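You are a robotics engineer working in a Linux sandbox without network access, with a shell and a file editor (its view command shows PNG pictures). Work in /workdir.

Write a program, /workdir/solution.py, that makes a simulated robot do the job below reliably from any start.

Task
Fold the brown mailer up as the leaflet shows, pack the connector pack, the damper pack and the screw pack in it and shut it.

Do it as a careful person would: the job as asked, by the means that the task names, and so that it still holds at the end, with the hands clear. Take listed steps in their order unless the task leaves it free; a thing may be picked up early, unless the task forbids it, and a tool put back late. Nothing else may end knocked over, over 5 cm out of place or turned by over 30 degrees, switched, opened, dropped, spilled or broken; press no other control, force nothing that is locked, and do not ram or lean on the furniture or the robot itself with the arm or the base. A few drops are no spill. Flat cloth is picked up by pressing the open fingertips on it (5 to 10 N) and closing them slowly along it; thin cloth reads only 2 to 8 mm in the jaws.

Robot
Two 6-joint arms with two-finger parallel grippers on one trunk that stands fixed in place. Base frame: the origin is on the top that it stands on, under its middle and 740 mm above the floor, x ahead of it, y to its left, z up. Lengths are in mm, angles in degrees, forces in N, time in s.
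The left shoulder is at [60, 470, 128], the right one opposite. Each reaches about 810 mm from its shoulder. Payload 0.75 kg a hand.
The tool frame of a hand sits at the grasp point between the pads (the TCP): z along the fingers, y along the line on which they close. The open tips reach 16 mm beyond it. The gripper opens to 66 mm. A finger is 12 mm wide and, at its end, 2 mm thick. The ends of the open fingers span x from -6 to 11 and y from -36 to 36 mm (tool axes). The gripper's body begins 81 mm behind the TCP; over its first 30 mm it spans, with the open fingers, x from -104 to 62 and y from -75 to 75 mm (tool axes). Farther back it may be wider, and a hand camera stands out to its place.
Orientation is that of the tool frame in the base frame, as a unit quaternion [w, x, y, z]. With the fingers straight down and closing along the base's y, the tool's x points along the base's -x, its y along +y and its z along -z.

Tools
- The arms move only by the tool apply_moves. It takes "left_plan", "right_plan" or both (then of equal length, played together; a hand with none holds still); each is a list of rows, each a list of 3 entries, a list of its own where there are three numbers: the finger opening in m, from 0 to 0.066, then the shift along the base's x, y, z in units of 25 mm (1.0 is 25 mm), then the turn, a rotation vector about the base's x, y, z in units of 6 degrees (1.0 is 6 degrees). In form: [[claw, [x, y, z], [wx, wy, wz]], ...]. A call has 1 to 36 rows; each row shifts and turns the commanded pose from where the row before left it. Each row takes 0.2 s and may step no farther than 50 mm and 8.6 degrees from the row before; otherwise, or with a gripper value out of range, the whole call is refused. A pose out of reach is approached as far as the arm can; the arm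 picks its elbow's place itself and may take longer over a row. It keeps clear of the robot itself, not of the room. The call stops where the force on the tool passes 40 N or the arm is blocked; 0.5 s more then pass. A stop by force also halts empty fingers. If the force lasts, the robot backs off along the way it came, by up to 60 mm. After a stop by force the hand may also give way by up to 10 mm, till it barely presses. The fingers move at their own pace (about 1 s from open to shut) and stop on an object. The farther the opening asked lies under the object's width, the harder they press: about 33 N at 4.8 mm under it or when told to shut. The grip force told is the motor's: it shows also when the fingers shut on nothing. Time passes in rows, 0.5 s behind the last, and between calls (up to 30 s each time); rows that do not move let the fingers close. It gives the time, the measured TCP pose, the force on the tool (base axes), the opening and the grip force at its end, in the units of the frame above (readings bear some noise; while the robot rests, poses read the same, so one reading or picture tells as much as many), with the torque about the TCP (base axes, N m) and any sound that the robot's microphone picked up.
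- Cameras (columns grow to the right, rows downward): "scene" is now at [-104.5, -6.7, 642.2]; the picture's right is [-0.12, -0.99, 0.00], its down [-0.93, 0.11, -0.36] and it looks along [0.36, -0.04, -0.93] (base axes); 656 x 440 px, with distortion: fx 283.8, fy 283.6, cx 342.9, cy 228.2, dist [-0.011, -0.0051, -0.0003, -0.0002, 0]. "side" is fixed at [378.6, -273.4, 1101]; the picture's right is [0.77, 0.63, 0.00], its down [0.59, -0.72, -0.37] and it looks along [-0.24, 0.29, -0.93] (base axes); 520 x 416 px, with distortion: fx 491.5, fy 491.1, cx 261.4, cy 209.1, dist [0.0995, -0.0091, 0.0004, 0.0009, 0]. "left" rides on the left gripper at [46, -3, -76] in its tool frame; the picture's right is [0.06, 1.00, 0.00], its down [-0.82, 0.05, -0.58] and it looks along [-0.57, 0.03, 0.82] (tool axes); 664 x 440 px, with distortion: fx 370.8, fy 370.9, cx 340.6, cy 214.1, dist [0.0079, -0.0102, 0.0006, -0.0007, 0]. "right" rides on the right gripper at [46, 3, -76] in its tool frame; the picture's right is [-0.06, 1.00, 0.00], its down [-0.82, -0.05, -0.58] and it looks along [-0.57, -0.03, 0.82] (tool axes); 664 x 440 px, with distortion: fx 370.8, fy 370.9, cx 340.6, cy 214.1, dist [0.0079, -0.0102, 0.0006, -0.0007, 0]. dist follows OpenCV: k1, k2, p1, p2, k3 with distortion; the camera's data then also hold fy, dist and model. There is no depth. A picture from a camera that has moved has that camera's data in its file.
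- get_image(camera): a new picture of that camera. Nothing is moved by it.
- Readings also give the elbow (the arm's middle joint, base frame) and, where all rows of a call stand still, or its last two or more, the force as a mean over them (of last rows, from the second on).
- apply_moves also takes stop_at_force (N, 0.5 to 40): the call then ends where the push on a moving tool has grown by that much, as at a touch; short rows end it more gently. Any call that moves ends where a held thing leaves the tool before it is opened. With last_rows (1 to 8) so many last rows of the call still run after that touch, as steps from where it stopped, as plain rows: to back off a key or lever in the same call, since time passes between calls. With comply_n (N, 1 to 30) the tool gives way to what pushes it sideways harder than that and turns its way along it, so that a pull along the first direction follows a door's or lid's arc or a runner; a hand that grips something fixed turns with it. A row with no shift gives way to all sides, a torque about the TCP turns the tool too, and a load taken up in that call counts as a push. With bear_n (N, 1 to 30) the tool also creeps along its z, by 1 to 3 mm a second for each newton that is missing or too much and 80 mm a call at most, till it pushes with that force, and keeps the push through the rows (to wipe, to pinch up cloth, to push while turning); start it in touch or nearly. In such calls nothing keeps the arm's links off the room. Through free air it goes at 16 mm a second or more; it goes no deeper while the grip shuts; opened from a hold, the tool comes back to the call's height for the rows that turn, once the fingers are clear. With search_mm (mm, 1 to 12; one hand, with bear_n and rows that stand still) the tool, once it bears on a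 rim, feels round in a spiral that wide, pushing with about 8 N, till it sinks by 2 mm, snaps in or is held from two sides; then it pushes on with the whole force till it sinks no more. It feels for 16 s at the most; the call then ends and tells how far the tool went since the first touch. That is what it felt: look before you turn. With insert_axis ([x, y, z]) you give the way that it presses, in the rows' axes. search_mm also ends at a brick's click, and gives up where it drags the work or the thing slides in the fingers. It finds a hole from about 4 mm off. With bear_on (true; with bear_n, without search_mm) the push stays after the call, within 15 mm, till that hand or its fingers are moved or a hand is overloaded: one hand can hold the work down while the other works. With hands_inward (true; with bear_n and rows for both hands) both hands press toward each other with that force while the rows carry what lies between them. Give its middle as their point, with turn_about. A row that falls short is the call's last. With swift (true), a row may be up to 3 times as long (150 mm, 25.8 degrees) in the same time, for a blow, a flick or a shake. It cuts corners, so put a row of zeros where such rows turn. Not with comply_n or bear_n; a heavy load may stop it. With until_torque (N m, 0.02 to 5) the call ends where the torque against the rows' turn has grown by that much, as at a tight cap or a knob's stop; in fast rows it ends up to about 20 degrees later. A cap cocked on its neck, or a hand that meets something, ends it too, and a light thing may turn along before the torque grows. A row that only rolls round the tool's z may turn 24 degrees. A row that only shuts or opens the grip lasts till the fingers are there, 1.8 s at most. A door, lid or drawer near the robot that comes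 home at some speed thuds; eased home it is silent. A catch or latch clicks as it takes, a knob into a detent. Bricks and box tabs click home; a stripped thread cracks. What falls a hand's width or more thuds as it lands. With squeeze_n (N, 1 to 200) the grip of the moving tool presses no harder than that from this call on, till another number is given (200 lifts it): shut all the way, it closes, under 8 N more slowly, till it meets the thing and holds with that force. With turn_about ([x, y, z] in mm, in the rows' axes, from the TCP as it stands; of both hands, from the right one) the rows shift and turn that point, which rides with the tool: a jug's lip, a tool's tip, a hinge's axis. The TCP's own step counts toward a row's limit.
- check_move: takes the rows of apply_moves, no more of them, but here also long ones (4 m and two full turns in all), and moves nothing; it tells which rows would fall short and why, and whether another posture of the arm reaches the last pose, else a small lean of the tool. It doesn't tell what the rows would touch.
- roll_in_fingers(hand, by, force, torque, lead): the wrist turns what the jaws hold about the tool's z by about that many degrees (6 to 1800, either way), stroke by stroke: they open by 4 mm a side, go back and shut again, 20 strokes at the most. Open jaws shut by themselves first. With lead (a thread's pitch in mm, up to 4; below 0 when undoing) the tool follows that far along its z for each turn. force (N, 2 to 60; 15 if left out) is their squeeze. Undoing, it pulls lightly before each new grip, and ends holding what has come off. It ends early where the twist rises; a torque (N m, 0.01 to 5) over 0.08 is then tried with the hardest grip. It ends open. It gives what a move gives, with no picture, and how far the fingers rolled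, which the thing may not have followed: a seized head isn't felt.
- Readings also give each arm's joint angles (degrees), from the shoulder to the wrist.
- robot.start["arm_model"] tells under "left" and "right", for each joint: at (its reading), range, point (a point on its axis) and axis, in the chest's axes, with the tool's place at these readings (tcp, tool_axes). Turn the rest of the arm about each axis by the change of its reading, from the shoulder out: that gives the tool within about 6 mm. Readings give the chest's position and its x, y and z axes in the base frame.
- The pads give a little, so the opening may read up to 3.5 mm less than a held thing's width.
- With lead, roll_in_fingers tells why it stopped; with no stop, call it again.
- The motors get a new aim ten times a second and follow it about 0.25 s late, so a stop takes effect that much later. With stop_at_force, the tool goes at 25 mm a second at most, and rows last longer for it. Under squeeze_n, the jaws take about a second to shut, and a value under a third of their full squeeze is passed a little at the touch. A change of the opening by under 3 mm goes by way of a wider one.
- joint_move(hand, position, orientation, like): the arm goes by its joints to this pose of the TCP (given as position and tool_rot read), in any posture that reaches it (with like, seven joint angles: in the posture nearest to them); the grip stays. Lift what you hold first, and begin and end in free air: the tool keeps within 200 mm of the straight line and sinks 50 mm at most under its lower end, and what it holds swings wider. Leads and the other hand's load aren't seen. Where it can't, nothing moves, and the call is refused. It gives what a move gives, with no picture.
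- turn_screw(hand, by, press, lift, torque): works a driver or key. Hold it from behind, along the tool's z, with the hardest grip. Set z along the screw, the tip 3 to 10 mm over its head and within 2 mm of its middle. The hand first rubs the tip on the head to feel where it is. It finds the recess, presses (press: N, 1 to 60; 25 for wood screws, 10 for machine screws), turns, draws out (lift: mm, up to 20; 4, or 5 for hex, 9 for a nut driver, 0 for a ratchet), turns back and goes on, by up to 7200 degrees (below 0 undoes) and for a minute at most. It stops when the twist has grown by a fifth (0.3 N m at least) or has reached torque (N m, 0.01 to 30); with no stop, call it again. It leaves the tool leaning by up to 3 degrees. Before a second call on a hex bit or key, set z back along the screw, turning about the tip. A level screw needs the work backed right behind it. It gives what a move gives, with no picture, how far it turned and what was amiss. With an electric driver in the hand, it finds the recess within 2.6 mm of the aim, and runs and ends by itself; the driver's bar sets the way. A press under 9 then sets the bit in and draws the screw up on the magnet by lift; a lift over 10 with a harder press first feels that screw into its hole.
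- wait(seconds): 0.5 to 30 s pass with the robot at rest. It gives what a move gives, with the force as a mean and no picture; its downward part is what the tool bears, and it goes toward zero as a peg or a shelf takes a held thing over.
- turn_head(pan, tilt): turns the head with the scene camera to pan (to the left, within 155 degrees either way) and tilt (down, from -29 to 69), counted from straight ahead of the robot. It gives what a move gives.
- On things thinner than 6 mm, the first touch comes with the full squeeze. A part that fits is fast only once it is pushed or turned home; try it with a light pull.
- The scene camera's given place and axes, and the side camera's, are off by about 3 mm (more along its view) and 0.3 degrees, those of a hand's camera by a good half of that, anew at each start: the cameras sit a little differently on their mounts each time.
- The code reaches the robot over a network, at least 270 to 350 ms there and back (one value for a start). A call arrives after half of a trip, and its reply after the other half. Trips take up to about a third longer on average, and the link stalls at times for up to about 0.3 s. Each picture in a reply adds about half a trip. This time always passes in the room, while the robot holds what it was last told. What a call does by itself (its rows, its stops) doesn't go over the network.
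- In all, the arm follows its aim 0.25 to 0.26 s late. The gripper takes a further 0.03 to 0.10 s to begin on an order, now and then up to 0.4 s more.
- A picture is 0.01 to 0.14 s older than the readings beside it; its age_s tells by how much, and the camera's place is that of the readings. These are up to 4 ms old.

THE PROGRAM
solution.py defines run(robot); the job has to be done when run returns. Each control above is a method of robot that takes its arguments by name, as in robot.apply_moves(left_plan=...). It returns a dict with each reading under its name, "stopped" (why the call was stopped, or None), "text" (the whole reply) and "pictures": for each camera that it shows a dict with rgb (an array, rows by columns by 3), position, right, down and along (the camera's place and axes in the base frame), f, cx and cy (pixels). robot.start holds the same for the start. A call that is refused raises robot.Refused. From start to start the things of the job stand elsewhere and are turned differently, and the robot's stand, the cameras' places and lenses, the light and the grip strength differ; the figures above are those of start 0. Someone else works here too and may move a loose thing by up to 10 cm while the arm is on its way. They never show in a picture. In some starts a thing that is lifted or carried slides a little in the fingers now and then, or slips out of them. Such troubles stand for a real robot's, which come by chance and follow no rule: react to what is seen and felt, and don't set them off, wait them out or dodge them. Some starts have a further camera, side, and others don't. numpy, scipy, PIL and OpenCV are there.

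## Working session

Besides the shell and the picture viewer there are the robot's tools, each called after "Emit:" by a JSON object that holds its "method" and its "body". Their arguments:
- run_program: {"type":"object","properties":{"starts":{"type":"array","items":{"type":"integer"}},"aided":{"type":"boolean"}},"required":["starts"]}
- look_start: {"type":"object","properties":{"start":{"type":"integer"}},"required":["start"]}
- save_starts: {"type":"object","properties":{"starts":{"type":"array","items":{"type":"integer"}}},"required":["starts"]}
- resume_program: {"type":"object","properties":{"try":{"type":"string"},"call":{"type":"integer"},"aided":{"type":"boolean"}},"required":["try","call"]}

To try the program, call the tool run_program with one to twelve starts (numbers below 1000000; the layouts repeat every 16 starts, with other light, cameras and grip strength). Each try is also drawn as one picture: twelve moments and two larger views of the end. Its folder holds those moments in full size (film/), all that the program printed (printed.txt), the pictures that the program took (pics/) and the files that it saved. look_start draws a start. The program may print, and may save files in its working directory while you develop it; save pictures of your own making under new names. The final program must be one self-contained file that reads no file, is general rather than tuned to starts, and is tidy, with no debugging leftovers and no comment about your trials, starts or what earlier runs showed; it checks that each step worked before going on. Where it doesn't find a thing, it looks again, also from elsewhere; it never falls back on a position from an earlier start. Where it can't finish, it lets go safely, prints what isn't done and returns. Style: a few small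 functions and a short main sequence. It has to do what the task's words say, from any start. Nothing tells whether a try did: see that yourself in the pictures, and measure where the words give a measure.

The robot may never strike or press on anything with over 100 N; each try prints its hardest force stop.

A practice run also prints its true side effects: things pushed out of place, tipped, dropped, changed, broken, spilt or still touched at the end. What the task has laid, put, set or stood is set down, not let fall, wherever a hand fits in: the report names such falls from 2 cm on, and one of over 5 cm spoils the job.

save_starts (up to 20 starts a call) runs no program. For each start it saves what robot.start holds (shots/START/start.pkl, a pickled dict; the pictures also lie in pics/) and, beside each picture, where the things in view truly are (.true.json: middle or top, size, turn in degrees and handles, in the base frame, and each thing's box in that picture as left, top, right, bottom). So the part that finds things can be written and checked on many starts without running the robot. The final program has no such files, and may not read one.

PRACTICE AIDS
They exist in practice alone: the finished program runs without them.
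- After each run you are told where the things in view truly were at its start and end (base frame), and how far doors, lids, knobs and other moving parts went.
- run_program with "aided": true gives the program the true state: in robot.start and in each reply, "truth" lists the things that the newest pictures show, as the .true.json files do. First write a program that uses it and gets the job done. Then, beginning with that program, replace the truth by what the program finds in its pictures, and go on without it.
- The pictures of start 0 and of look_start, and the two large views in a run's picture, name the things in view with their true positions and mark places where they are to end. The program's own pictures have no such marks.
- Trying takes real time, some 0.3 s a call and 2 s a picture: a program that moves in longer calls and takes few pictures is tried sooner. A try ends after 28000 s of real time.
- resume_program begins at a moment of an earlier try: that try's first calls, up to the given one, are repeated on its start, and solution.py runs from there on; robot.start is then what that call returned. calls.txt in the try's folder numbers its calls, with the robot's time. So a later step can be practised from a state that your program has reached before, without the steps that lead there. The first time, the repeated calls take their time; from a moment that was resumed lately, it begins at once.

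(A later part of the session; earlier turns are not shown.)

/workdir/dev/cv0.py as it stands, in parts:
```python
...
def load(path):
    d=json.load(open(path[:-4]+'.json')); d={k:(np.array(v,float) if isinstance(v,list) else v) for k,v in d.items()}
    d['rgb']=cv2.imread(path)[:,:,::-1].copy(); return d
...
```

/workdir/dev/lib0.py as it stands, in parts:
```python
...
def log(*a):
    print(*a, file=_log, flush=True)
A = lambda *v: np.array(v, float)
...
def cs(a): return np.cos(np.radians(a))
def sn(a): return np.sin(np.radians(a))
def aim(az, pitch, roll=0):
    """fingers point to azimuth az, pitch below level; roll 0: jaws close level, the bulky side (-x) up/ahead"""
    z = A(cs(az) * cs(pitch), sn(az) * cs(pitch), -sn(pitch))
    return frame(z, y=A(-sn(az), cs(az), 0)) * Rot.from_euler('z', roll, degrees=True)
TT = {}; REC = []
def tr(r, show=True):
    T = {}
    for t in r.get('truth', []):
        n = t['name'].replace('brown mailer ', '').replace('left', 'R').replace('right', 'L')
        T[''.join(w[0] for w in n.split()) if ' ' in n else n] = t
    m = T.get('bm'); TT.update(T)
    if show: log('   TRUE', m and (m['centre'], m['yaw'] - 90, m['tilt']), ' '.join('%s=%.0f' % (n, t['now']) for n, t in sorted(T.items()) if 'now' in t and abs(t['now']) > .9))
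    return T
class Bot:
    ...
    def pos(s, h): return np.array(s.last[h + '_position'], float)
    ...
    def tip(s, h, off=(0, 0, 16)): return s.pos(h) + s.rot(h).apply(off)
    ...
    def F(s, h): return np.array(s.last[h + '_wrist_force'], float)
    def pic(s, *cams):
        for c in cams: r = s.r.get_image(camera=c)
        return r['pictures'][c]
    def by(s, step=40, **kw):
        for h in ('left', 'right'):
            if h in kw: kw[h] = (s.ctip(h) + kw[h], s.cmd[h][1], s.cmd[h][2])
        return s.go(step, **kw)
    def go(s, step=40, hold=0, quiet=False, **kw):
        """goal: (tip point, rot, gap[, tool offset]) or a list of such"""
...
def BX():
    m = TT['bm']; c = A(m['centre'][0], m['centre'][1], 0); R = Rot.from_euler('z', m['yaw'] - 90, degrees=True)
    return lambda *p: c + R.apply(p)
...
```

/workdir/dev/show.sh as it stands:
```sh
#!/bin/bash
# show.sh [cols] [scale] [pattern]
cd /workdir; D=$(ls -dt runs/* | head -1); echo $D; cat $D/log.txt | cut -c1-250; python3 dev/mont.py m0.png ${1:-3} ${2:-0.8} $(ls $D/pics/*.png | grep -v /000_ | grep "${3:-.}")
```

View /workdir/start0/pics/000_scene.png

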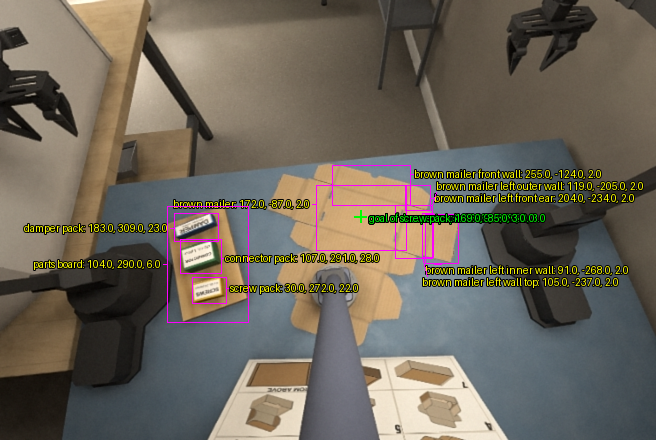

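```bash
cd /workdir; ls runs/006_start9 runs/006_start9/pics; cat shots/6/pics/000_scene.true.json | python3 -m json.tool | tr -d ' \n' | cut -c1-6000; echo; cat dev/e4.py; cat runs/011_start6/log.txt | cut -c1-200 | head -70
```

```text
runs/006_start9:
calls.txt
film
film.png
log.txt
o.pkl
pics
printed.txt
solution.py

runs/006_start9/pics:
000_left.json
000_left.png
000_right.json
000_right.png
000_scene.json
000_scene.png
000_side.json
000_side.png
002_scene.json
002_scene.png
006_scene.json
006_scene.png
008_scene.json
008_scene.png
010_scene.json
010_scene.png
012_scene.json
012_scene.png
014_scene.json
014_scene.png
016_right.json
016_right.png
020_left.json
020_left.png
{"time_s":0.0,"things":[{"name":"brownmailer","centre":[165.0,-93.0,2.0],"size":[196.0,118.0,3.0],"yaw":75.0,"tilt":0,"foot_top_z":[0.0,3.0],"box":[336,223,425,288]},{"name":"connectorpack","centre":[130.0,284.0,28.0],"size":[70.0,52.0,32.0],"yaw":84.0,"tilt":0,"foot_top_z":[12.0,44.0],"box":[200,247,241,275]},{"name":"brownmailerinside","top":[161.0,-92.0,3.0],"size":[152.0,91.0],"yaw":75.0},{"name":"damperpack","centre":[209.0,277.0,23.0],"size":[90.0,28.0,22.0],"yaw":89.0,"tilt":0,"foot_top_z":[12.0,34.0],"box":[211,225,251,239]},{"name":"screwpack","centre":[52.0,291.0,22.0],"size":[60.0,40.0,20.0],"yaw":79.0,"tilt":0,"foot_top_z":[12.0,32.0],"box":[193,283,229,308]},{"name":"partsboard","centre":[127.0,284.0,6.0],"size":[140.0,240.0,12.0],"yaw":85.0,"tilt":0,"foot_top_z":[0.0,12.0],"box":[176,218,265,321]},{"name":"brownmailerleftfrontear","centre":[219.0,-234.0,2.0],"handles":[[209.0,-253.0,2.0]],"moves":"turns","axis":[-0.96,0.27,0.0],"pivot":[228.0,-209.0,2.0],"now":-0.0,"shut_open":[90.0,0.0],"box":[424,222,448,247]},{"name":"brownmailerleftinnerwall","centre":[112.0,-285.0,2.0],"handles":[[106.0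,-308.0,2.0]],"moves":"turns","axis":[-0.96,0.27,0.0],"pivot":[120.0,-255.0,2.0],"now":0.0,"shut_open":[90.0,0.0],"box":[448,251,479,301]},{"name":"brownmailerleftwalltop","centre":[121.0,-252.0,2.0],"moves":"turns","axis":[-0.96,0.27,0.0],"pivot":[122.0,-249.0,2.0],"now":0.0,"shut_open":[90.0,0.0],"box":[445,250,453,295]},{"name":"brownmailerleftouterwall","centre":[130.0,-219.0,2.0],"moves":"turns","axis":[-0.96,0.27,0.0],"pivot":[139.0,-188.0,2.0],"now":-0.0,"shut_open":[90.0,0.0],"box":[417,242,451,296]},{"name":"brownmailerrightinnerwall","centre":[218.0,99.0,2.0],"handles":[[224.0,121.0,2.0]],"moves":"turns","axis":[0.96,-0.27,0.0],"pivot":[210.0,69.0,2.0],"now":0.0,"shut_open":[90.0,0.0],"box":[286,213,323,257]},{"name":"brownmailerfrontwall","centre":[252.0,-117.0,2.0],"moves":"turns","axis":[-0.27,-0.96,0.0],"pivot":[222.0,-109.0,2.0],"now":0.0,"shut_open":[90.0,0.0],"box":[350,203,428,242]},{"name":"brownmailerrightwalltop","centre":[209.0,66.0,2.0],"moves":"turns","axis":[0.96,-0.27,0.0],"pivot":[208.0,62.0,2.0],"now":0.0,"shut_open":[90.0,0.0],"box":[309,218,325,257]}]}

def run(robot):
    b = Bot(robot)
    tr(b.last)
    b.by(left=A(0,0,50), right=A(15,0,10), quiet=True)
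    b.by(left=A(0,200,40), right=A(10,0,70), quiet=True)
    W = BX(); a = TT['bm']['yaw'] - 90
    def P(t, g, r=20):
        z = W(-cs(t),0,-sn(t)) - W(0,0,0)
        return (W(59 + r*cs(t), -40, 1.5 + r*sn(t) + 3), frame(z, x=W(0,1,0)-W(0,0,0)), g)
    for t in (69, 100, 140): log(ik('right', *P(t, 0)[:2]))
    b.go(right=[P(69, 50, 100), P(69, 50)], hold=1)
    b.go(right=P(69, 0), hold=3)
    b.pic('side')
    for t, hold in ((135, 0), (135, 30), (145, 0)):
        b.go(15, right=[P(u, 0) for u in np.linspace(69, t, 4)], hold=1)
        if hold: tr(robot.wait(seconds=hold)); b.pic('side')
        b.go(15, right=[P(u, 0) for u in np.linspace(t, 72, 4)])
        b.go(right=P(72, 30), hold=2)
        b.go(right=P(72, 0), hold=1, quiet=True)
    b.go(15, right=P(85, 0))
    R = aim(-90, 50)
    W = BX()
    E = lambda t, r=38: W(62 - r*sn(t) + 8*cs(t), 95 + r*cs(t) + 8*sn(t), 38)
    b.go(left=[(E(-30) + A(0,0,60), R, 0), (E(-30), R, 0)])
    t0 = -30
    for t in (100, 140, 170, 195):
        b.go(15, left=[(E(u), R, 0) for u in np.linspace(t0, t, 8)], hold=1)
        if t == 170: b.pic('side')
        t0 = t * .3
        b.go(15, left=[(E(u), R, 0) for u in np.linspace(t, t0, 6)], hold=1)
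   TRUE ([249.0, -31.0, 2.0], -12.0, 0) Lbe=1 Lfe=1 Llw=1 fw=32
t123.0 l tip [235.6 -43.2   7.1] err [ 4.3 -0.4 14.8] r1.9 F [-4.2 10.3 22.4] g 0.0
t123.0 r tip [361.2 -86.6  11.3] err [ 1.5 -1.1 -8.8] r1.6 F [ 3.3  1.6 -1.2] g 0.0
   TRUE ([252.0, -38.0, 2.0], -12.0, 0) Lbe=1 Lfe=1 fw=32
32.1 [252.0, -38.0, 2.0] 78.0 0 r [116.9 -24.8  11.3] [ 3.3  1.6 -1.2] [ 1.5 -1.1 -8.8] l [-15.   -8.5   7.1] [-4.2 10.3 22.4]
37.6 [252.0, -38.0, 2.0] 78.0 0 r [109.9 -26.1  18. ] [ 4.5  2.5 -1.4] [  4.5  -3.  -10.8] l [-14.9  -8.6   7.1] [-3.   9.9 21.2]
48.0 [252.0, -38.0, 2.0] 78.0 0 r [102.4 -26.2  26.4] [ 6.3  3.2 -2.2] [  7.9  -4.  -10.2] l [-14.8  -8.8   7.1] [-4.1  9.9 21.3]
58.8 [252.0, -38.0, 2.0] 78.0 0 r [ 93.1 -26.5  34. ] [ 7.   3.3 -1.2] [10.1 -4.8 -9. ] l [-14.8  -8.9   7.1] [-2.5 10.  21.9]
69.3 [252.0, -38.0, 2.0] 78.0 0 r [ 83.2 -26.7  39.1] [ 6.6  2.  -1.5] [12.2 -5.5 -8.9] l [-14.7  -9.    7.1] [-3.6  9.8 20.7]
81.1 [252.0, -38.0, 2.0] 78.0 0 r [ 70.6 -27.1  42.5] [ 6.7  1.9 -1.5] [11.9 -5.8 -8.9] l [-14.9  -9.    6.9] [-3.4  9.7 21.8]
90.4 [252.0, -39.0, 2.0] 78.0 0 r [ 60.7 -26.4  44. ] [ 8.   2.6 -0.6] [14.9 -6.8 -8.9] l [-15.1  -8.3   6.9] [-3.   9.3 21.8]
103.6 [252.0, -39.0, 2.0] 78.0 0 r [ 49.9 -25.8  45. ] [ 7.5  1.3 -1. ] [17.1 -6.7 -7.1] l [-15.2  -8.4   6.9] [-4.4 11.3 22.9]
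t132.8 r tip [354.6 -71.3  27.6] err [-1.1 -1.5 -0. ] r1.0 F [-1.9 -2.   0.9] g 0.0
   TRUE ([252.0, -39.0, 2.0], -12.0, 0) Lbe=1 Lfe=1 fw=51
77.8 [252.0, -39.0, 2.0] 78.0 0 r [ 73.6 -11.   39.4] [ 5.3  4.3 -1.8] [  5.1  -3.4 -11.9] l [-15.   -8.6   6.9] [-2.3  8.5 21.6]
86.9 [252.0, -39.0, 2.0] 78.0 0 r [ 64.  -11.8  42.9] [ 5.5  3.  -2.7] [  7.8  -4.8 -11.7] l [-14.8  -8.6   7. ] [-3.2  9.7 21.9]
95.5 [252.0, -39.0, 2.0] 78.0 0 r [ 56.5 -12.7  45.6] [6.1 2.3 0. ] [12.7 -7.  -9.5] l [-14.8  -8.7   7. ] [-3.8  9.6 22.5]
103.7 [252.0, -39.0, 2.0] 78.0 0 r [ 49.6 -12.5  45. ] [ 7.9  0.6 -0.8] [18.3 -8.1 -7.4] l [-14.8  -8.7   7. ] [-4.1 10.5 23.5]
103.9 [252.0, -39.0, 2.0] 78.0 0 r [ 49.2 -12.6  45.1] [10.8  1.6  1.3] [ 29.4 -11.   -2.6] l [-14.8  -8.8   7. ] [-4.5 10.  23.4]
134.1 [252.0, -39.0, 2.0] 78.0 0 r [ 25.1 -12.   36.9] [ 7.2  1.  -0.6] [18.2 -7.6 -6.1] l [-14.8  -8.9   7. ] [-3.  10.6 21.9]
t142.1 r tip [350.  -69.8  35.6] err [-0.1 -0.8 -0.7] r0.9 F [-2.5 -1.9 -0.3] g 0.0
   TRUE ([252.0, -39.0, 2.0], -12.0, 0) Lbe=1 fw=69
102.1 [252.0, -39.0, 2.0] 78.0 0 r [ 52.2 -11.7  41.1] [5.7 1.9 0. ] [ 9.9 -4.8 -7.9] l [-14.7  -9.    7. ] [-2.8  9.6 22. ]
110.3 [252.0, -39.0, 2.0] 78.0 0 r [ 45.9 -12.   39.6] [4.8 2.5 0.5] [16.  -6.5 -7.2] l [-14.7  -9.1   7. ] [-2.6  8.7 21.8]
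127.8 [252.0, -39.0, 2.0] 78.0 0 r [ 32.9 -11.5  35. ] [ 6.9  2.4 -1.2] [15.4 -5.9 -7.8] l [-14.7  -9.1   7. ] [-4.8  9.2 23. ]
134.8 [252.0, -40.0, 2.0] 78.0 0 r [ 28.6 -10.6  32.1] [7.9 1.3 2.3] [21.  -7.4 -2.5] l [-14.9  -8.2   7.1] [-2.8  8.5 22.6]
138.3 [252.0, -40.0, 2.0] 78.0 0 r [ 27.  -10.7  30.5] [ 7.3 -4.8 10.7] [27.7 -9.1  5.5] l [-14.9  -8.2   7. ] [-4.2  9.  23. ]
143.0 [252.0, -40.0, 2.0] 78.0 0 r [ 25.  -10.6  28.3] [  5.9 -10.3  17.9] [ 33.4 -10.5  13.4] l [-14.9  -8.2   7. ] [-3.3  9.6 23. ]
148.0 [252.0, -40.0, 2.0] 78.0 0 r [23.7 -9.2 25.3] [  4.2 -16.3  27.4] [ 39.3 -10.6  21.1] l [-14.9  -8.2   7. ] [-2.8 10.9 22.6]
t152.5 r tip [346.7 -68.8  39.6] err [-0.5 -0.1 -0.2] r1.0 F [-3.6 -2.   0.9] g 0.0
   TRUE ([252.0, -40.0, 2.0], -12.0, 0) Lbe=1 Lfe=-17 Rfe=-17 fw=107
119.5 [252.0, -40.0, 2.0] 78.0 0 r [39.6 -9.2 36.4] [ 5.1  3.2 -0.4] [ 8.6 -2.6 -7.2] l [-14.9  -8.4   7.1] [-3.7  8.2 21.2]
131.2 [252.0, -40.0, 2.0] 78.0 0 r [32.3 -9.4 31.8] [ 6.1  3.1 -1. ] [12.7 -3.9 -6.1] l [-14.8  -8.4   7.1] [-3.5  9.1 22.3]
141.5 [252.0, -40.0, 2.0] 78.0 0 r [27.4 -9.7 27.8] [7.7 0.6 2. ] [17.7 -5.4 -2. ] l [-14.8  -8.4   7.1] [-4.  10.1 22. ]
144.6 [252.0, -40.0, 2.0] 78.0 0 r [26.2 -9.6 26.4] [ 6.4 -4.1 10.4] [24.4 -7.   6.4] l [-14.8  -8.4   7.1] [-2.9  9.  22.8]
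148.4 [252.0, -40.0, 2.0] 78.0 0 r [24.9 -9.5 24.2] [ 5.2 -9.1 19.6] [30.6 -8.5 14.6] l [-14.8  -8.4   7. ] [-2.3  9.  22.2]
t161.2 r tip [347.3 -70.3  39. ] err [ 0.2 -1.4 -0.9] r0.9 F [-1.9 -2.1  0.2] g 0.0
   TRUE ([252.0, -40.0, 2.0], -12.0, 0) Lbe=1 Lfe=-17 Rfe=-17 fw=107
   TRUE ([252.0, -40.0, 2.0], -12.0, 0) Lbe=1 Lfe=-17 Rfe=-17 fw=107
```

View /workdir/start0/pics/000_side.png

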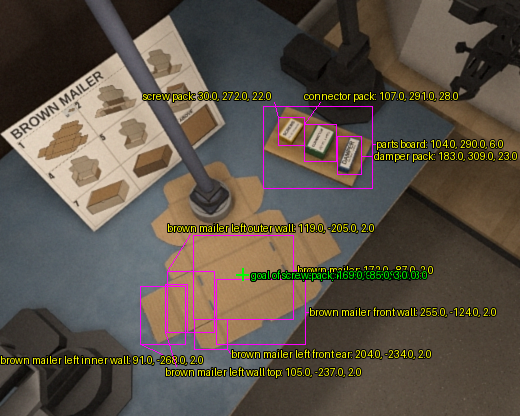

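```bash
cd /workdir; python3 - <<'E'
import numpy as np, cv2
b=np.load('dev/blank_med.npy'); print(b.shape,b.dtype)
cv2.imwrite('m1.png', cv2.resize(b.astype('uint8')[:,:,::-1],None,fx=.75,fy=.75,interpolation=cv2.INTER_AREA))
E
python3 dev/mont.py m0.png 2 1 runs/006_start9/pics/016_right.png runs/006_start9/pics/020_left.png runs/006_start9/pics/008_scene.png runs/006_start9/pics/012_scene.png; cat dev/mont.py
```

```text
(960, 1040, 3) uint8
import sys, glob, os
from PIL import Image, ImageDraw
# usage: mont.py out cols scale files...  (file:r rotates 180, file@x0,y0,x1,y1 crops)
out, cols, sc = sys.argv[1], int(sys.argv[2]), float(sys.argv[3])
ims=[]
for f in sys.argv[4:]:
    rot=f.endswith(':r'); f=f[:-2] if rot else f
    crop=None
    if '@' in f: f,c=f.split('@'); crop=[int(v) for v in c.split(',')]
    im=Image.open(f).convert('RGB')
    if crop: im=im.crop(crop)
    if rot: im=im.rotate(180)
    im=im.resize((int(im.width*sc),int(im.height*sc)),Image.BICUBIC)
    ImageDraw.Draw(im).text((3,3),os.path.basename(f),fill=(255,255,0))
    ims.append(im)
w=max(i.width for i in ims);h=max(i.height for i in ims)
M=Image.new('RGB',(w*cols,h*((len(ims)+cols-1)//cols)))
for j,i in enumerate(ims): M.paste(i,((j%cols)*w,(j//cols)*h))
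M.save(out)
```

View /workdir/m0.png

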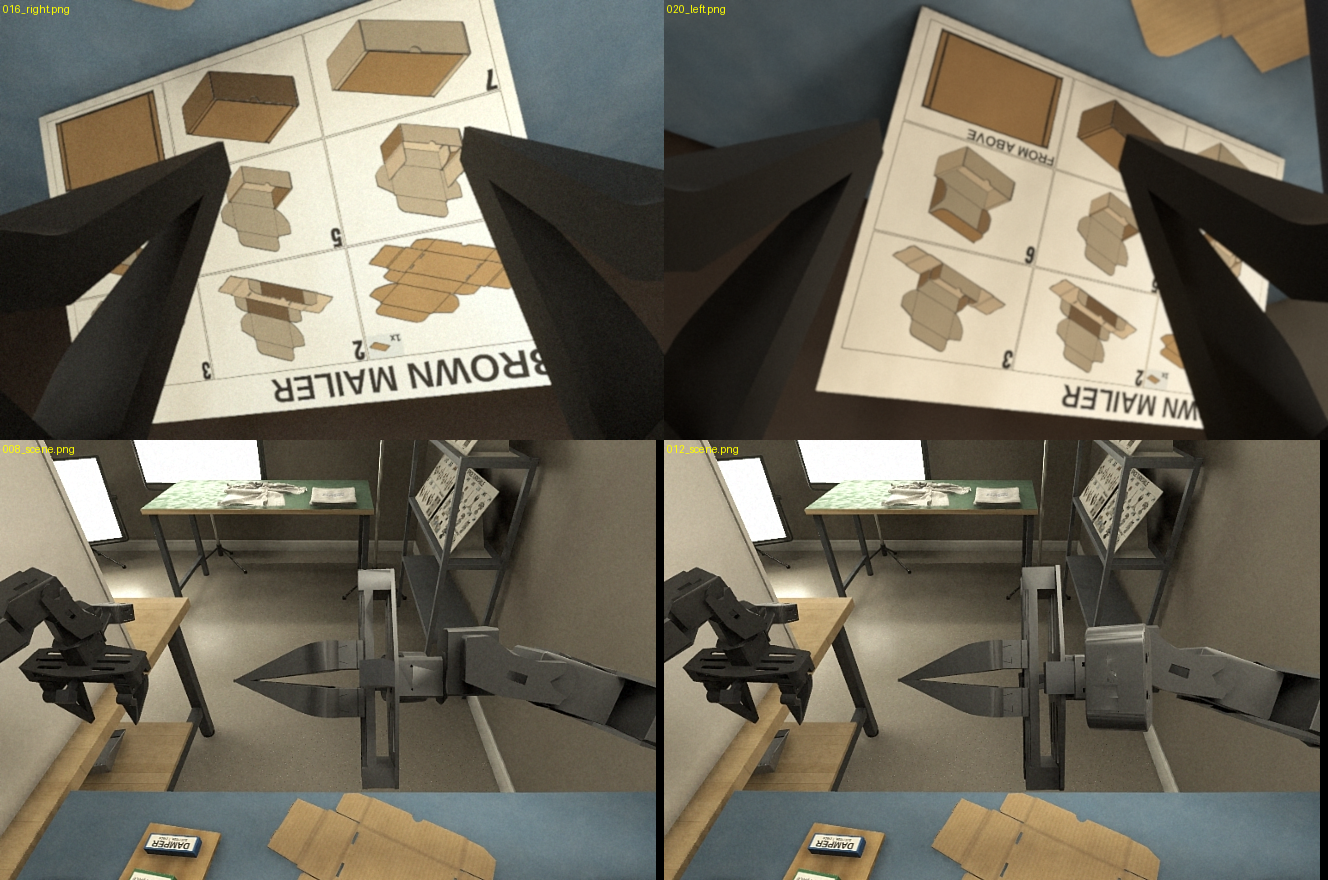

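```bash
cd /workdir; sed -n '/^def run/,$p' runs/011_start6/solution.py; tail -5 runs/011_start6/calls.txt | cut -c1-300; ls runs/011_start6/pics runs/011_start6/film; tail -30 runs/012_start6/log.txt | cut -c1-330 | grep '!!' | head -3
```

```text
def run(robot):
    b = Bot(robot)
    tr(b.last)
    W = BX()
    b.by(left=A(0,0,45), right=A(25,-30,20), quiet=True)
    R = aim(125, 50)
    b.go(left=(W(-15,-15,20), aim(-90,50), 0), right=(W(135,-30,40), R, 0), hold=2, quiet=True)
    b.by(4, left=A(0,0,-28), right=W(120,-30,20)-b.ctip('right'), hold=1)
    def local(p):
        W = BX(); o = W(0,0,0); return A(*[(p - o) @ (W(*e) - o) for e in np.eye(3)])
    for goal in (100, 125, 150, 178):
        for i in range(16):
            t = TT['fw']['now']; W = BX(); p = local(b.tip('right')); pl = local(b.tip('left'))
            r = (p[0]-59)*cs(t) + p[2]*sn(t)
            log(t, TT['bm']['centre'], TT['bm']['yaw'], TT['bm']['tilt'], 'r', p, b.F('right'), b.pos('right')-b.cmd['right'][0], 'l', pl, b.F('left'))
            if t > goal or np.linalg.norm(b.F('right')) > 22: break
            d = 13*A(-sn(t+5),0,cs(t+5)) + np.clip(45-r,-6,6)*.5*A(cs(t),0,sn(t))
            b.by(20, right=W(*d)-W(0,0,0), quiet=True)
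        if goal == 178: b.pic('side')
        P = lambda t, r=55: W(59 + r*cs(t) + 8*sn(t), pl[1], 1.5 + r*sn(t) - 8*cs(t))
        b.go(30, right=[(P(u), R, 0) for u in np.linspace(t-10, t*.35, 5)], hold=1)
        if goal < 178: b.go(30, right=[(P(u,50), R, 0) for u in np.linspace(t*.35, t-15, 4)], quiet=True)
    tr(robot.wait(seconds=10))
83 157.4 s apply_moves
84 158.5 s apply_moves
85 158.8 s get_image
86 161.2 s apply_moves
87 172.1 s wait
runs/011_start6/film:
00_114s.png
01_120s.png
02_120s.png
03_127s.png
04_134s.png
05_142s.png
06_142s.png
07_150s.png
08_158s.png
09_172s.png
10_172s.png
11_172s.png

runs/011_start6/pics:
114_side.json
114_side.png
```

View /workdir/runs/011_start6/film.png

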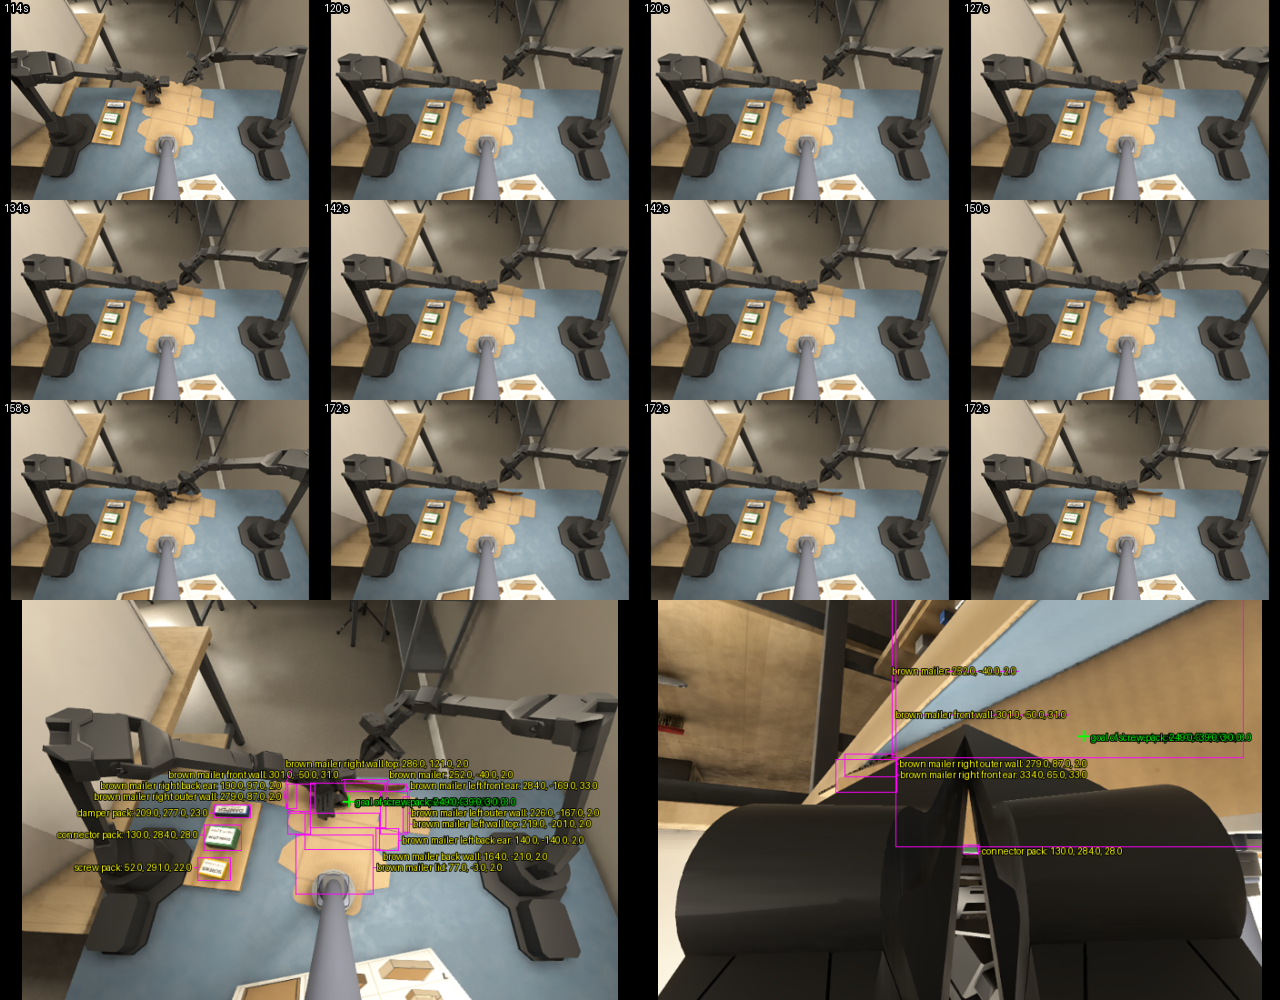

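```bash
cd /workdir; cat > dev/e6.py <<'E'
def run(robot):
    b = Bot(robot)
    tr(b.last)
    W = BX()
    def local(p):
        W = BX(); o = W(0,0,0); return A(*[(p - o) @ (W(*e) - o) for e in np.eye(3)])
    R = aim(70, 60)
    b.go(right=[(W(110,-70,100), R, 0), (W(15,-70,100), R, 0), (W(15,-70,50), R, 0)])
    for x in (50, 62, 72):
        b.go(15, right=(W(x,-70,50), R, 0))
        b.go(15, right=(W(20,-70,50), R, 0))
        if TT['fw']['now'] < 90: break
    b.go(right=[(W(20,-70,100), R, 0), (W(120,-130,100), R, 0), (W(120,-130,42), R, 0)])
    def E(t, r=40, n=0):
        f = TT['fw']['now']
        o = A(59,-95,1.5) + 35*A(cs(f),0,sn(f)); i = A(-sn(f),0,cs(f)); y = A(0,-1,0)
        return o, cs(t)*y + sn(t)*i, -sn(t)*y + cs(t)*i
    R = aim(70, 80)
    b.go(right=(W(100,-130,42), R, 0))
    for goal in (95, 130, 150, 175):
        for i in range(18):
            t = TT['Rfe']['now']; W = BX(); p = local(b.tip('right'))
            o, d, n = E(t); r = (p-o) @ d
            log(t, TT['fw']['now'], 'r%.0f' % r, p, b.F('right'), b.pos('right')-b.cmd['right'][0])
            if t > goal or np.linalg.norm(b.F('right')) > 18 or np.linalg.norm(b.pos('right')-b.cmd['right'][0]) > 35: break
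            m = 11*n + np.clip(38-r,-6,6)*.6*d; m[2] = np.clip((o+38*d)[2]-p[2],-4,4)*.5
            b.by(20, right=W(*m)-W(0,0,0), quiet=True)
        if goal == 175: b.pic('side')
        P = lambda u: W(*(E(u)[0] + 42*E(u)[1] - 12*E(u)[2]))
        b.go(30, right=[(P(u), R, 0) for u in np.linspace(t-10, t*.3, 5)], hold=1)
        if goal < 175: b.go(30, right=[(P(u), R, 0) for u in np.linspace(t*.3, t-15, 4)], quiet=True)
E
cat dev/lib0.py dev/e6.py > solution.py
```

```text
(no output)
```

Emit:
{"method": "resume_program", "body": {"try": "011_start6", "call": 87, "aided": true}}

```text
start 6: the program ran to its end; ended at 224 s after 39 calls; force stops 0; side effects: spares box is still touched; picture: runs/013_start6/film.png
truly, at the start (base frame, mm): brown mailer middle [165.0, -93.0, 2.0], turned 75.0 degrees; connector pack middle [130.0, 284.0, 28.0], turned 84.0 degrees; brown mailer inside top [161.0, -92.0, 3.0], turned 75.0 degrees; damper pack middle [209.0, 277.0, 23.0], turned 89.0 degrees; screw pack middle [52.0, 291.0, 22.0], turned 79.0 degrees; parts board middle [127.0, 284.0, 6.0], turned 85.0 degrees; brown mailer left front ear middle [219.0, -234.0, 2.0], turned to -0.0 degrees (shut 90.0, open 0.0); brown mailer left inner wall middle [112.0, -285.0, 2.0], turned to 0.0 degrees (shut 90.0, open 0.0); brown mailer left wall top middle [121.0, -252.0, 2.0], turned to 0.0 degrees (shut 90.0, open 0.0); brown mailer left outer wall middle [130.0, -219.0, 2.0], turned to -0.0 degrees (shut 90.0, open 0.0); brown mailer right inner wall middle [218.0, 99.0, 2.0], turned to 0.0 degrees (shut 90.0, open 0.0); brown mailer front wall middle [252.0, -117.0, 2.0], turned to 0.0 degrees (shut 90.0, open 0.0); brown mailer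 right wall top middle [209.0, 66.0, 2.0], turned to 0.0 degrees (shut 90.0, open 0.0)
truly, at the end (base frame, mm): brown mailer middle [255.0, -39.0, 2.0], turned 78.0 degrees; connector pack middle [130.0, 284.0, 28.0], turned 84.0 degrees; brown mailer inside top [251.0, -39.0, 3.0], turned 78.0 degrees; damper pack middle [209.0, 277.0, 23.0], turned 89.0 degrees; screw pack middle [52.0, 291.0, 22.0], turned 79.0 degrees; brown mailer left front ear middle [274.0, -149.0, 36.0], turned to 70.9 degrees (shut 90.0, open 0.0); brown mailer left outer wall middle [228.0, -167.0, 2.0], turned to 0.0 degrees (shut 90.0, open 0.0); brown mailer left wall top middle [220.0, -201.0, 2.0], turned to 0.9 degrees (shut 90.0, open 0.0); brown mailer back wall middle [167.0, -20.0, 2.0], turned to 0.0 degrees (shut 90.0, open 0.0); brown mailer front wall middle [319.0, -53.0, 32.0], turned to 77.9 degrees (shut 90.0, open 0.0); brown mailer left inner wall middle [213.0, -234.0, 2.0], turned to -0.0 degrees (shut 90.0, open 0.0); brown mailer right outer wall middle [283.0, 88.0, 2.0], turned to 0.7 degrees (shut 90.0, open 0.0); brown mailer right back ear middle [193.0, 98.0, 2.0], turned to 1.3 degrees (shut 90.0, open 0.0); brown mailer left back ear middle [142.0, -139.0, 2.0], turned to 0.2 degrees (shut 90.0, open 0.0); brown mailer right front ear middle [352.0, 62.0, 29.0], turned to -17.3 degrees (shut 90.0, open 0.0); brown mailer right wall top middle [290.0, 122.0, 2.0], turned to -0.0 degrees (shut 90.0, open 0.0)
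truly, parts that move: brown mailer left front ear turns from 90 (shut) to 0 (open) degrees: -0 at the start, -36.7 to 131.3 on the way, 70.9 at the end; brown mailer left inner wall turns from 90 (shut) to 0 (open) degrees: 0 at the start, 0 to 0 on the way, -0 at the end; brown mailer left wall top turns from 90 (shut) to 0 (open) degrees: 0 at the start, 0 to 5.9 on the way, 0.9 at the end; brown mailer left outer wall turns from 90 (shut) to 0 (open) degrees: -0 at the start, -7.4 to -0 on the way, 0 at the end; brown mailer right inner wall turns from 90 (shut) to 0 (open) degrees: 0 at the start, 0 to 0 on the way, 0 at the end; brown mailer front wall turns from 90 (shut) to 0 (open) degrees: 0 at the start, 0 to 149.1 on the way, 77.9 at the end; brown mailer right wall top turns from 90 (shut) to 0 (open) degrees: 0 at the start, 0 to 0 on the way, -0 at the end; brown mailer back wall turns from 90 (shut) to 0 (open) degrees: 0 at the start, 0 to 0 on the way, 0 at the end
```

```bash
cd /workdir; bash dev/show.sh 1 1
```

```text
runs/013_start6
   TRUE ([252.0, -40.0, 2.0], -12.0, 0) Lbe=1 Lfe=-17 Rfe=-17 fw=107
t175.6 r tip [ 254.3 -111.9   56.5] err [ 2.  -0.3  6.5] r1.0 F [0.4 1.2 0.9] g 0.0
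   TRUE ([253.0, -40.0, 2.0], -12.0, 0) Lbe=1 Lfe=-17 Rfe=-17 fw=107
t177.0 r tip [ 284.8 -121.4   50.9] err [-1.6 -2.4  0.9] r1.0 F [-1.1 -1.9  0.4] g 0.0
   TRUE ([253.0, -40.0, 2.0], -12.0, 0) Lbe=1 Lfe=-17 Rfe=-17 fw=86
t178.3 r tip [ 258.  -112.6   46.5] err [ 1.   0.3 -3.4] r1.3 F [ 0.7  2.6 -0.7] g 0.0
   TRUE ([253.0, -40.0, 2.0], -12.0, 0) Lbe=1 Lfe=-17 Rfe=-17 fw=85
t180.6 r tip [ 343.6 -190.4   47.8] err [1.2 1.7 5.8] r1.1 F [0.1 0.4 1.5] g 0.0
   TRUE ([253.0, -40.0, 2.0], -12.0, 0) Lbe=1 Lfe=-17 Rfe=-17 fw=85
t182.0 r tip [ 321.5 -188.8   42.9] err [-1.3 -0.7  0.9] r0.7 F [-2.2 -0.5  0. ] g 0.0
   TRUE ([253.0, -40.0, 2.0], -12.0, 0) Lbe=1 Lfe=-17 Rfe=-17 fw=85
-17.4 85.4 r45 [  97.9 -131.3   42.9] [-2.2 -0.5  0. ] [-1.3 -0.7  0.9]
-17.4 85.4 r41 [  87.9 -129.4   39.5] [1.5 2.2 0.4] [ 0.6  0.7 -0.5]
-7.5 85.2 r39 [  79.3 -132.3   36.7] [2.7 1.1 1. ] [ 2.7 -0.7 -1.3]
-1.2 91.7 r38 [  68.5 -132.8   37.2] [3. 2. 1.] [ 2.9 -0.6 -0.4]
8.1 99.1 r37 [  56.1 -132.9   35.6] [ 3.5  2.3 -0.7] [ 1.5 -0.1 -1.6]
11.6 100.9 r37 [  51.5 -132.7   36. ] [ 6.1  1.8 -1. ] [ 7.3 -3.2 -1.1]
11.4 108.7 r38 [  44.1 -132.7   35.3] [5.8 0.1 0.6] [10.1 -5.5 -1. ]
11.4 112.8 r38 [  40.8 -132.7   34.7] [ 9.1 -0.9  1.1] [16.4 -8.8 -0. ]
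11.6 119.6 r37 [  37.  -132.3   34. ] [10.8 -5.2  2.9] [ 22.  -11.6   1.2]
12.1 126.6 r37 [  34.  -132.2   32.7] [12.1 -7.1  3.2] [ 26.9 -14.6   1.9]
12.0 127.7 r36 [  34.3 -131.4   32.2] [ 13.7 -10.5   8.1] [ 32.1 -18.1   3.4]
t195.0 r tip [ 267.7 -188.5   35.1] err [ 3.8 -2.   0.2] r1.0 F [ 2.5  0.7 -1.6] g 0.0
   TRUE ([251.0, -42.0, 2.0], -13.0, 0) Lbe=1 Lfe=-17 Rfe=11 Rwt=2 fw=102
4.0 89.2 r42 [  64.6 -137.8   40.7] [-2.7 -1.7 -0.3] [-1.  -1.1  2. ]
15.5 89.7 r38 [  58.2 -134.1   40.9] [ 0.6 -1.9  1.9] [ 3.3 -1.8  4.2]
26.2 94.9 r36 [  47.9 -131.1   38.6] [ 0.1 -1.9  4.1] [ 3.7 -1.7  3.9]
26.2 95.1 r36 [  47.6 -131.1   38.4] [ 1.4 -8.8 11. ] [12.6 -7.5  5.5]
26.5 95.3 r36 [  47.3 -131.1   38.3] [  4.1 -13.4  15. ] [ 21.3 -13.4   7.2]
t203.2 r tip [ 278.6 -191.9   38.5] err [-1.6 -1.1  1.6] r1.1 F [-1.3 -1.8 -0.1] g 0.0
   TRUE ([251.0, -42.0, 2.0], -13.0, 0) Lbe=1 Lfe=-17 Rfe=8 Rwt=1 fw=91
7.1 89.3 r45 [  62.4 -140.4   38.8] [-0.7 -1.7  0.8] [ 0.2 -1.8  2.3]
23.2 89.5 r40 [  52.7 -135.2   38.9] [-0.6 -2.3  1.9] [ 1.1 -1.7  3.5]
37.1 92.2 r37 [  43.  -130.7   37.4] [-2.  -3.8  2.9] [ 1.  -2.3  3.2]
40.8 93.5 r37 [  39.9 -129.    36.9] [ -2.3 -11.8   8.2] [ 5.6 -8.1  3.6]
42.6 93.5 r37 [  38.8 -128.6   36.7] [ -2.7 -18.7  15.9] [ 11.7 -15.7   4.4]
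t211.3 r tip [ 275.9 -192.4   35.6] err [-1.6 -1.7 -0.9] r1.3 F [-1.  -1.1 -1. ] g 0.0
   TRUE ([251.0, -42.0, 2.0], -13.0, 0) Lbe=1 Lfe=-17 Rfe=19 Rwt=1 fw=86
24.4 85.6 r42 [  55.  -138.2   36.5] [ 2.   2.3 -0.2] [ 2.1 -0.7 -0.5]
36.7 88.3 r40 [  44.6 -134.    36.5] [ 0.6 -1.1 -1.3] [ 0.2 -2.8 -1.1]
49.7 88.2 r38 [  36.9 -127.1   39.3] [-1.  -2.4 -0.8] [ 0.1 -3.8  1.4]
64.1 89.7 r37 [  29.6 -118.7   38.1] [-2.2 -2.9 -0.8] [-0.3 -3.9  1.2]
78.0 90.5 r36 [  25.3 -109.2   37.8] [-1.2 -4.   0. ] [ 0.7 -4.2  1.6]
93.3 92.3 r35 [ 22.2 -99.1  36.5] [-1.7 -5.6  1.6] [ 1.2 -4.8  1.1]
116.9 92.5 r36 [ 21.1 -87.6  35.4] [-2.2 -5.   2. ] [ 1.3 -4.3  0.8]
129.7 86.5 r34 [ 27.5 -81.5  35.4] [ -5.  -16.    3.6] [ 2.9 -9.   1. ]
131.3 78.4 r35 [ 32.9 -79.   35.3] [ -6.  -22.2   3.9] [  6.8 -13.8  -0.5]
t224.2 r tip [ 275.5 -182.3   38.5] err [ 0.7  0.3 -0.7] r1.4 F [1.6 2.3 0.3] g 0.0
   TRUE ([255.0, -39.0, 2.0], -12.0, 0) Lbe=1 Lfe=-17 Rfe=71 fw=78
```

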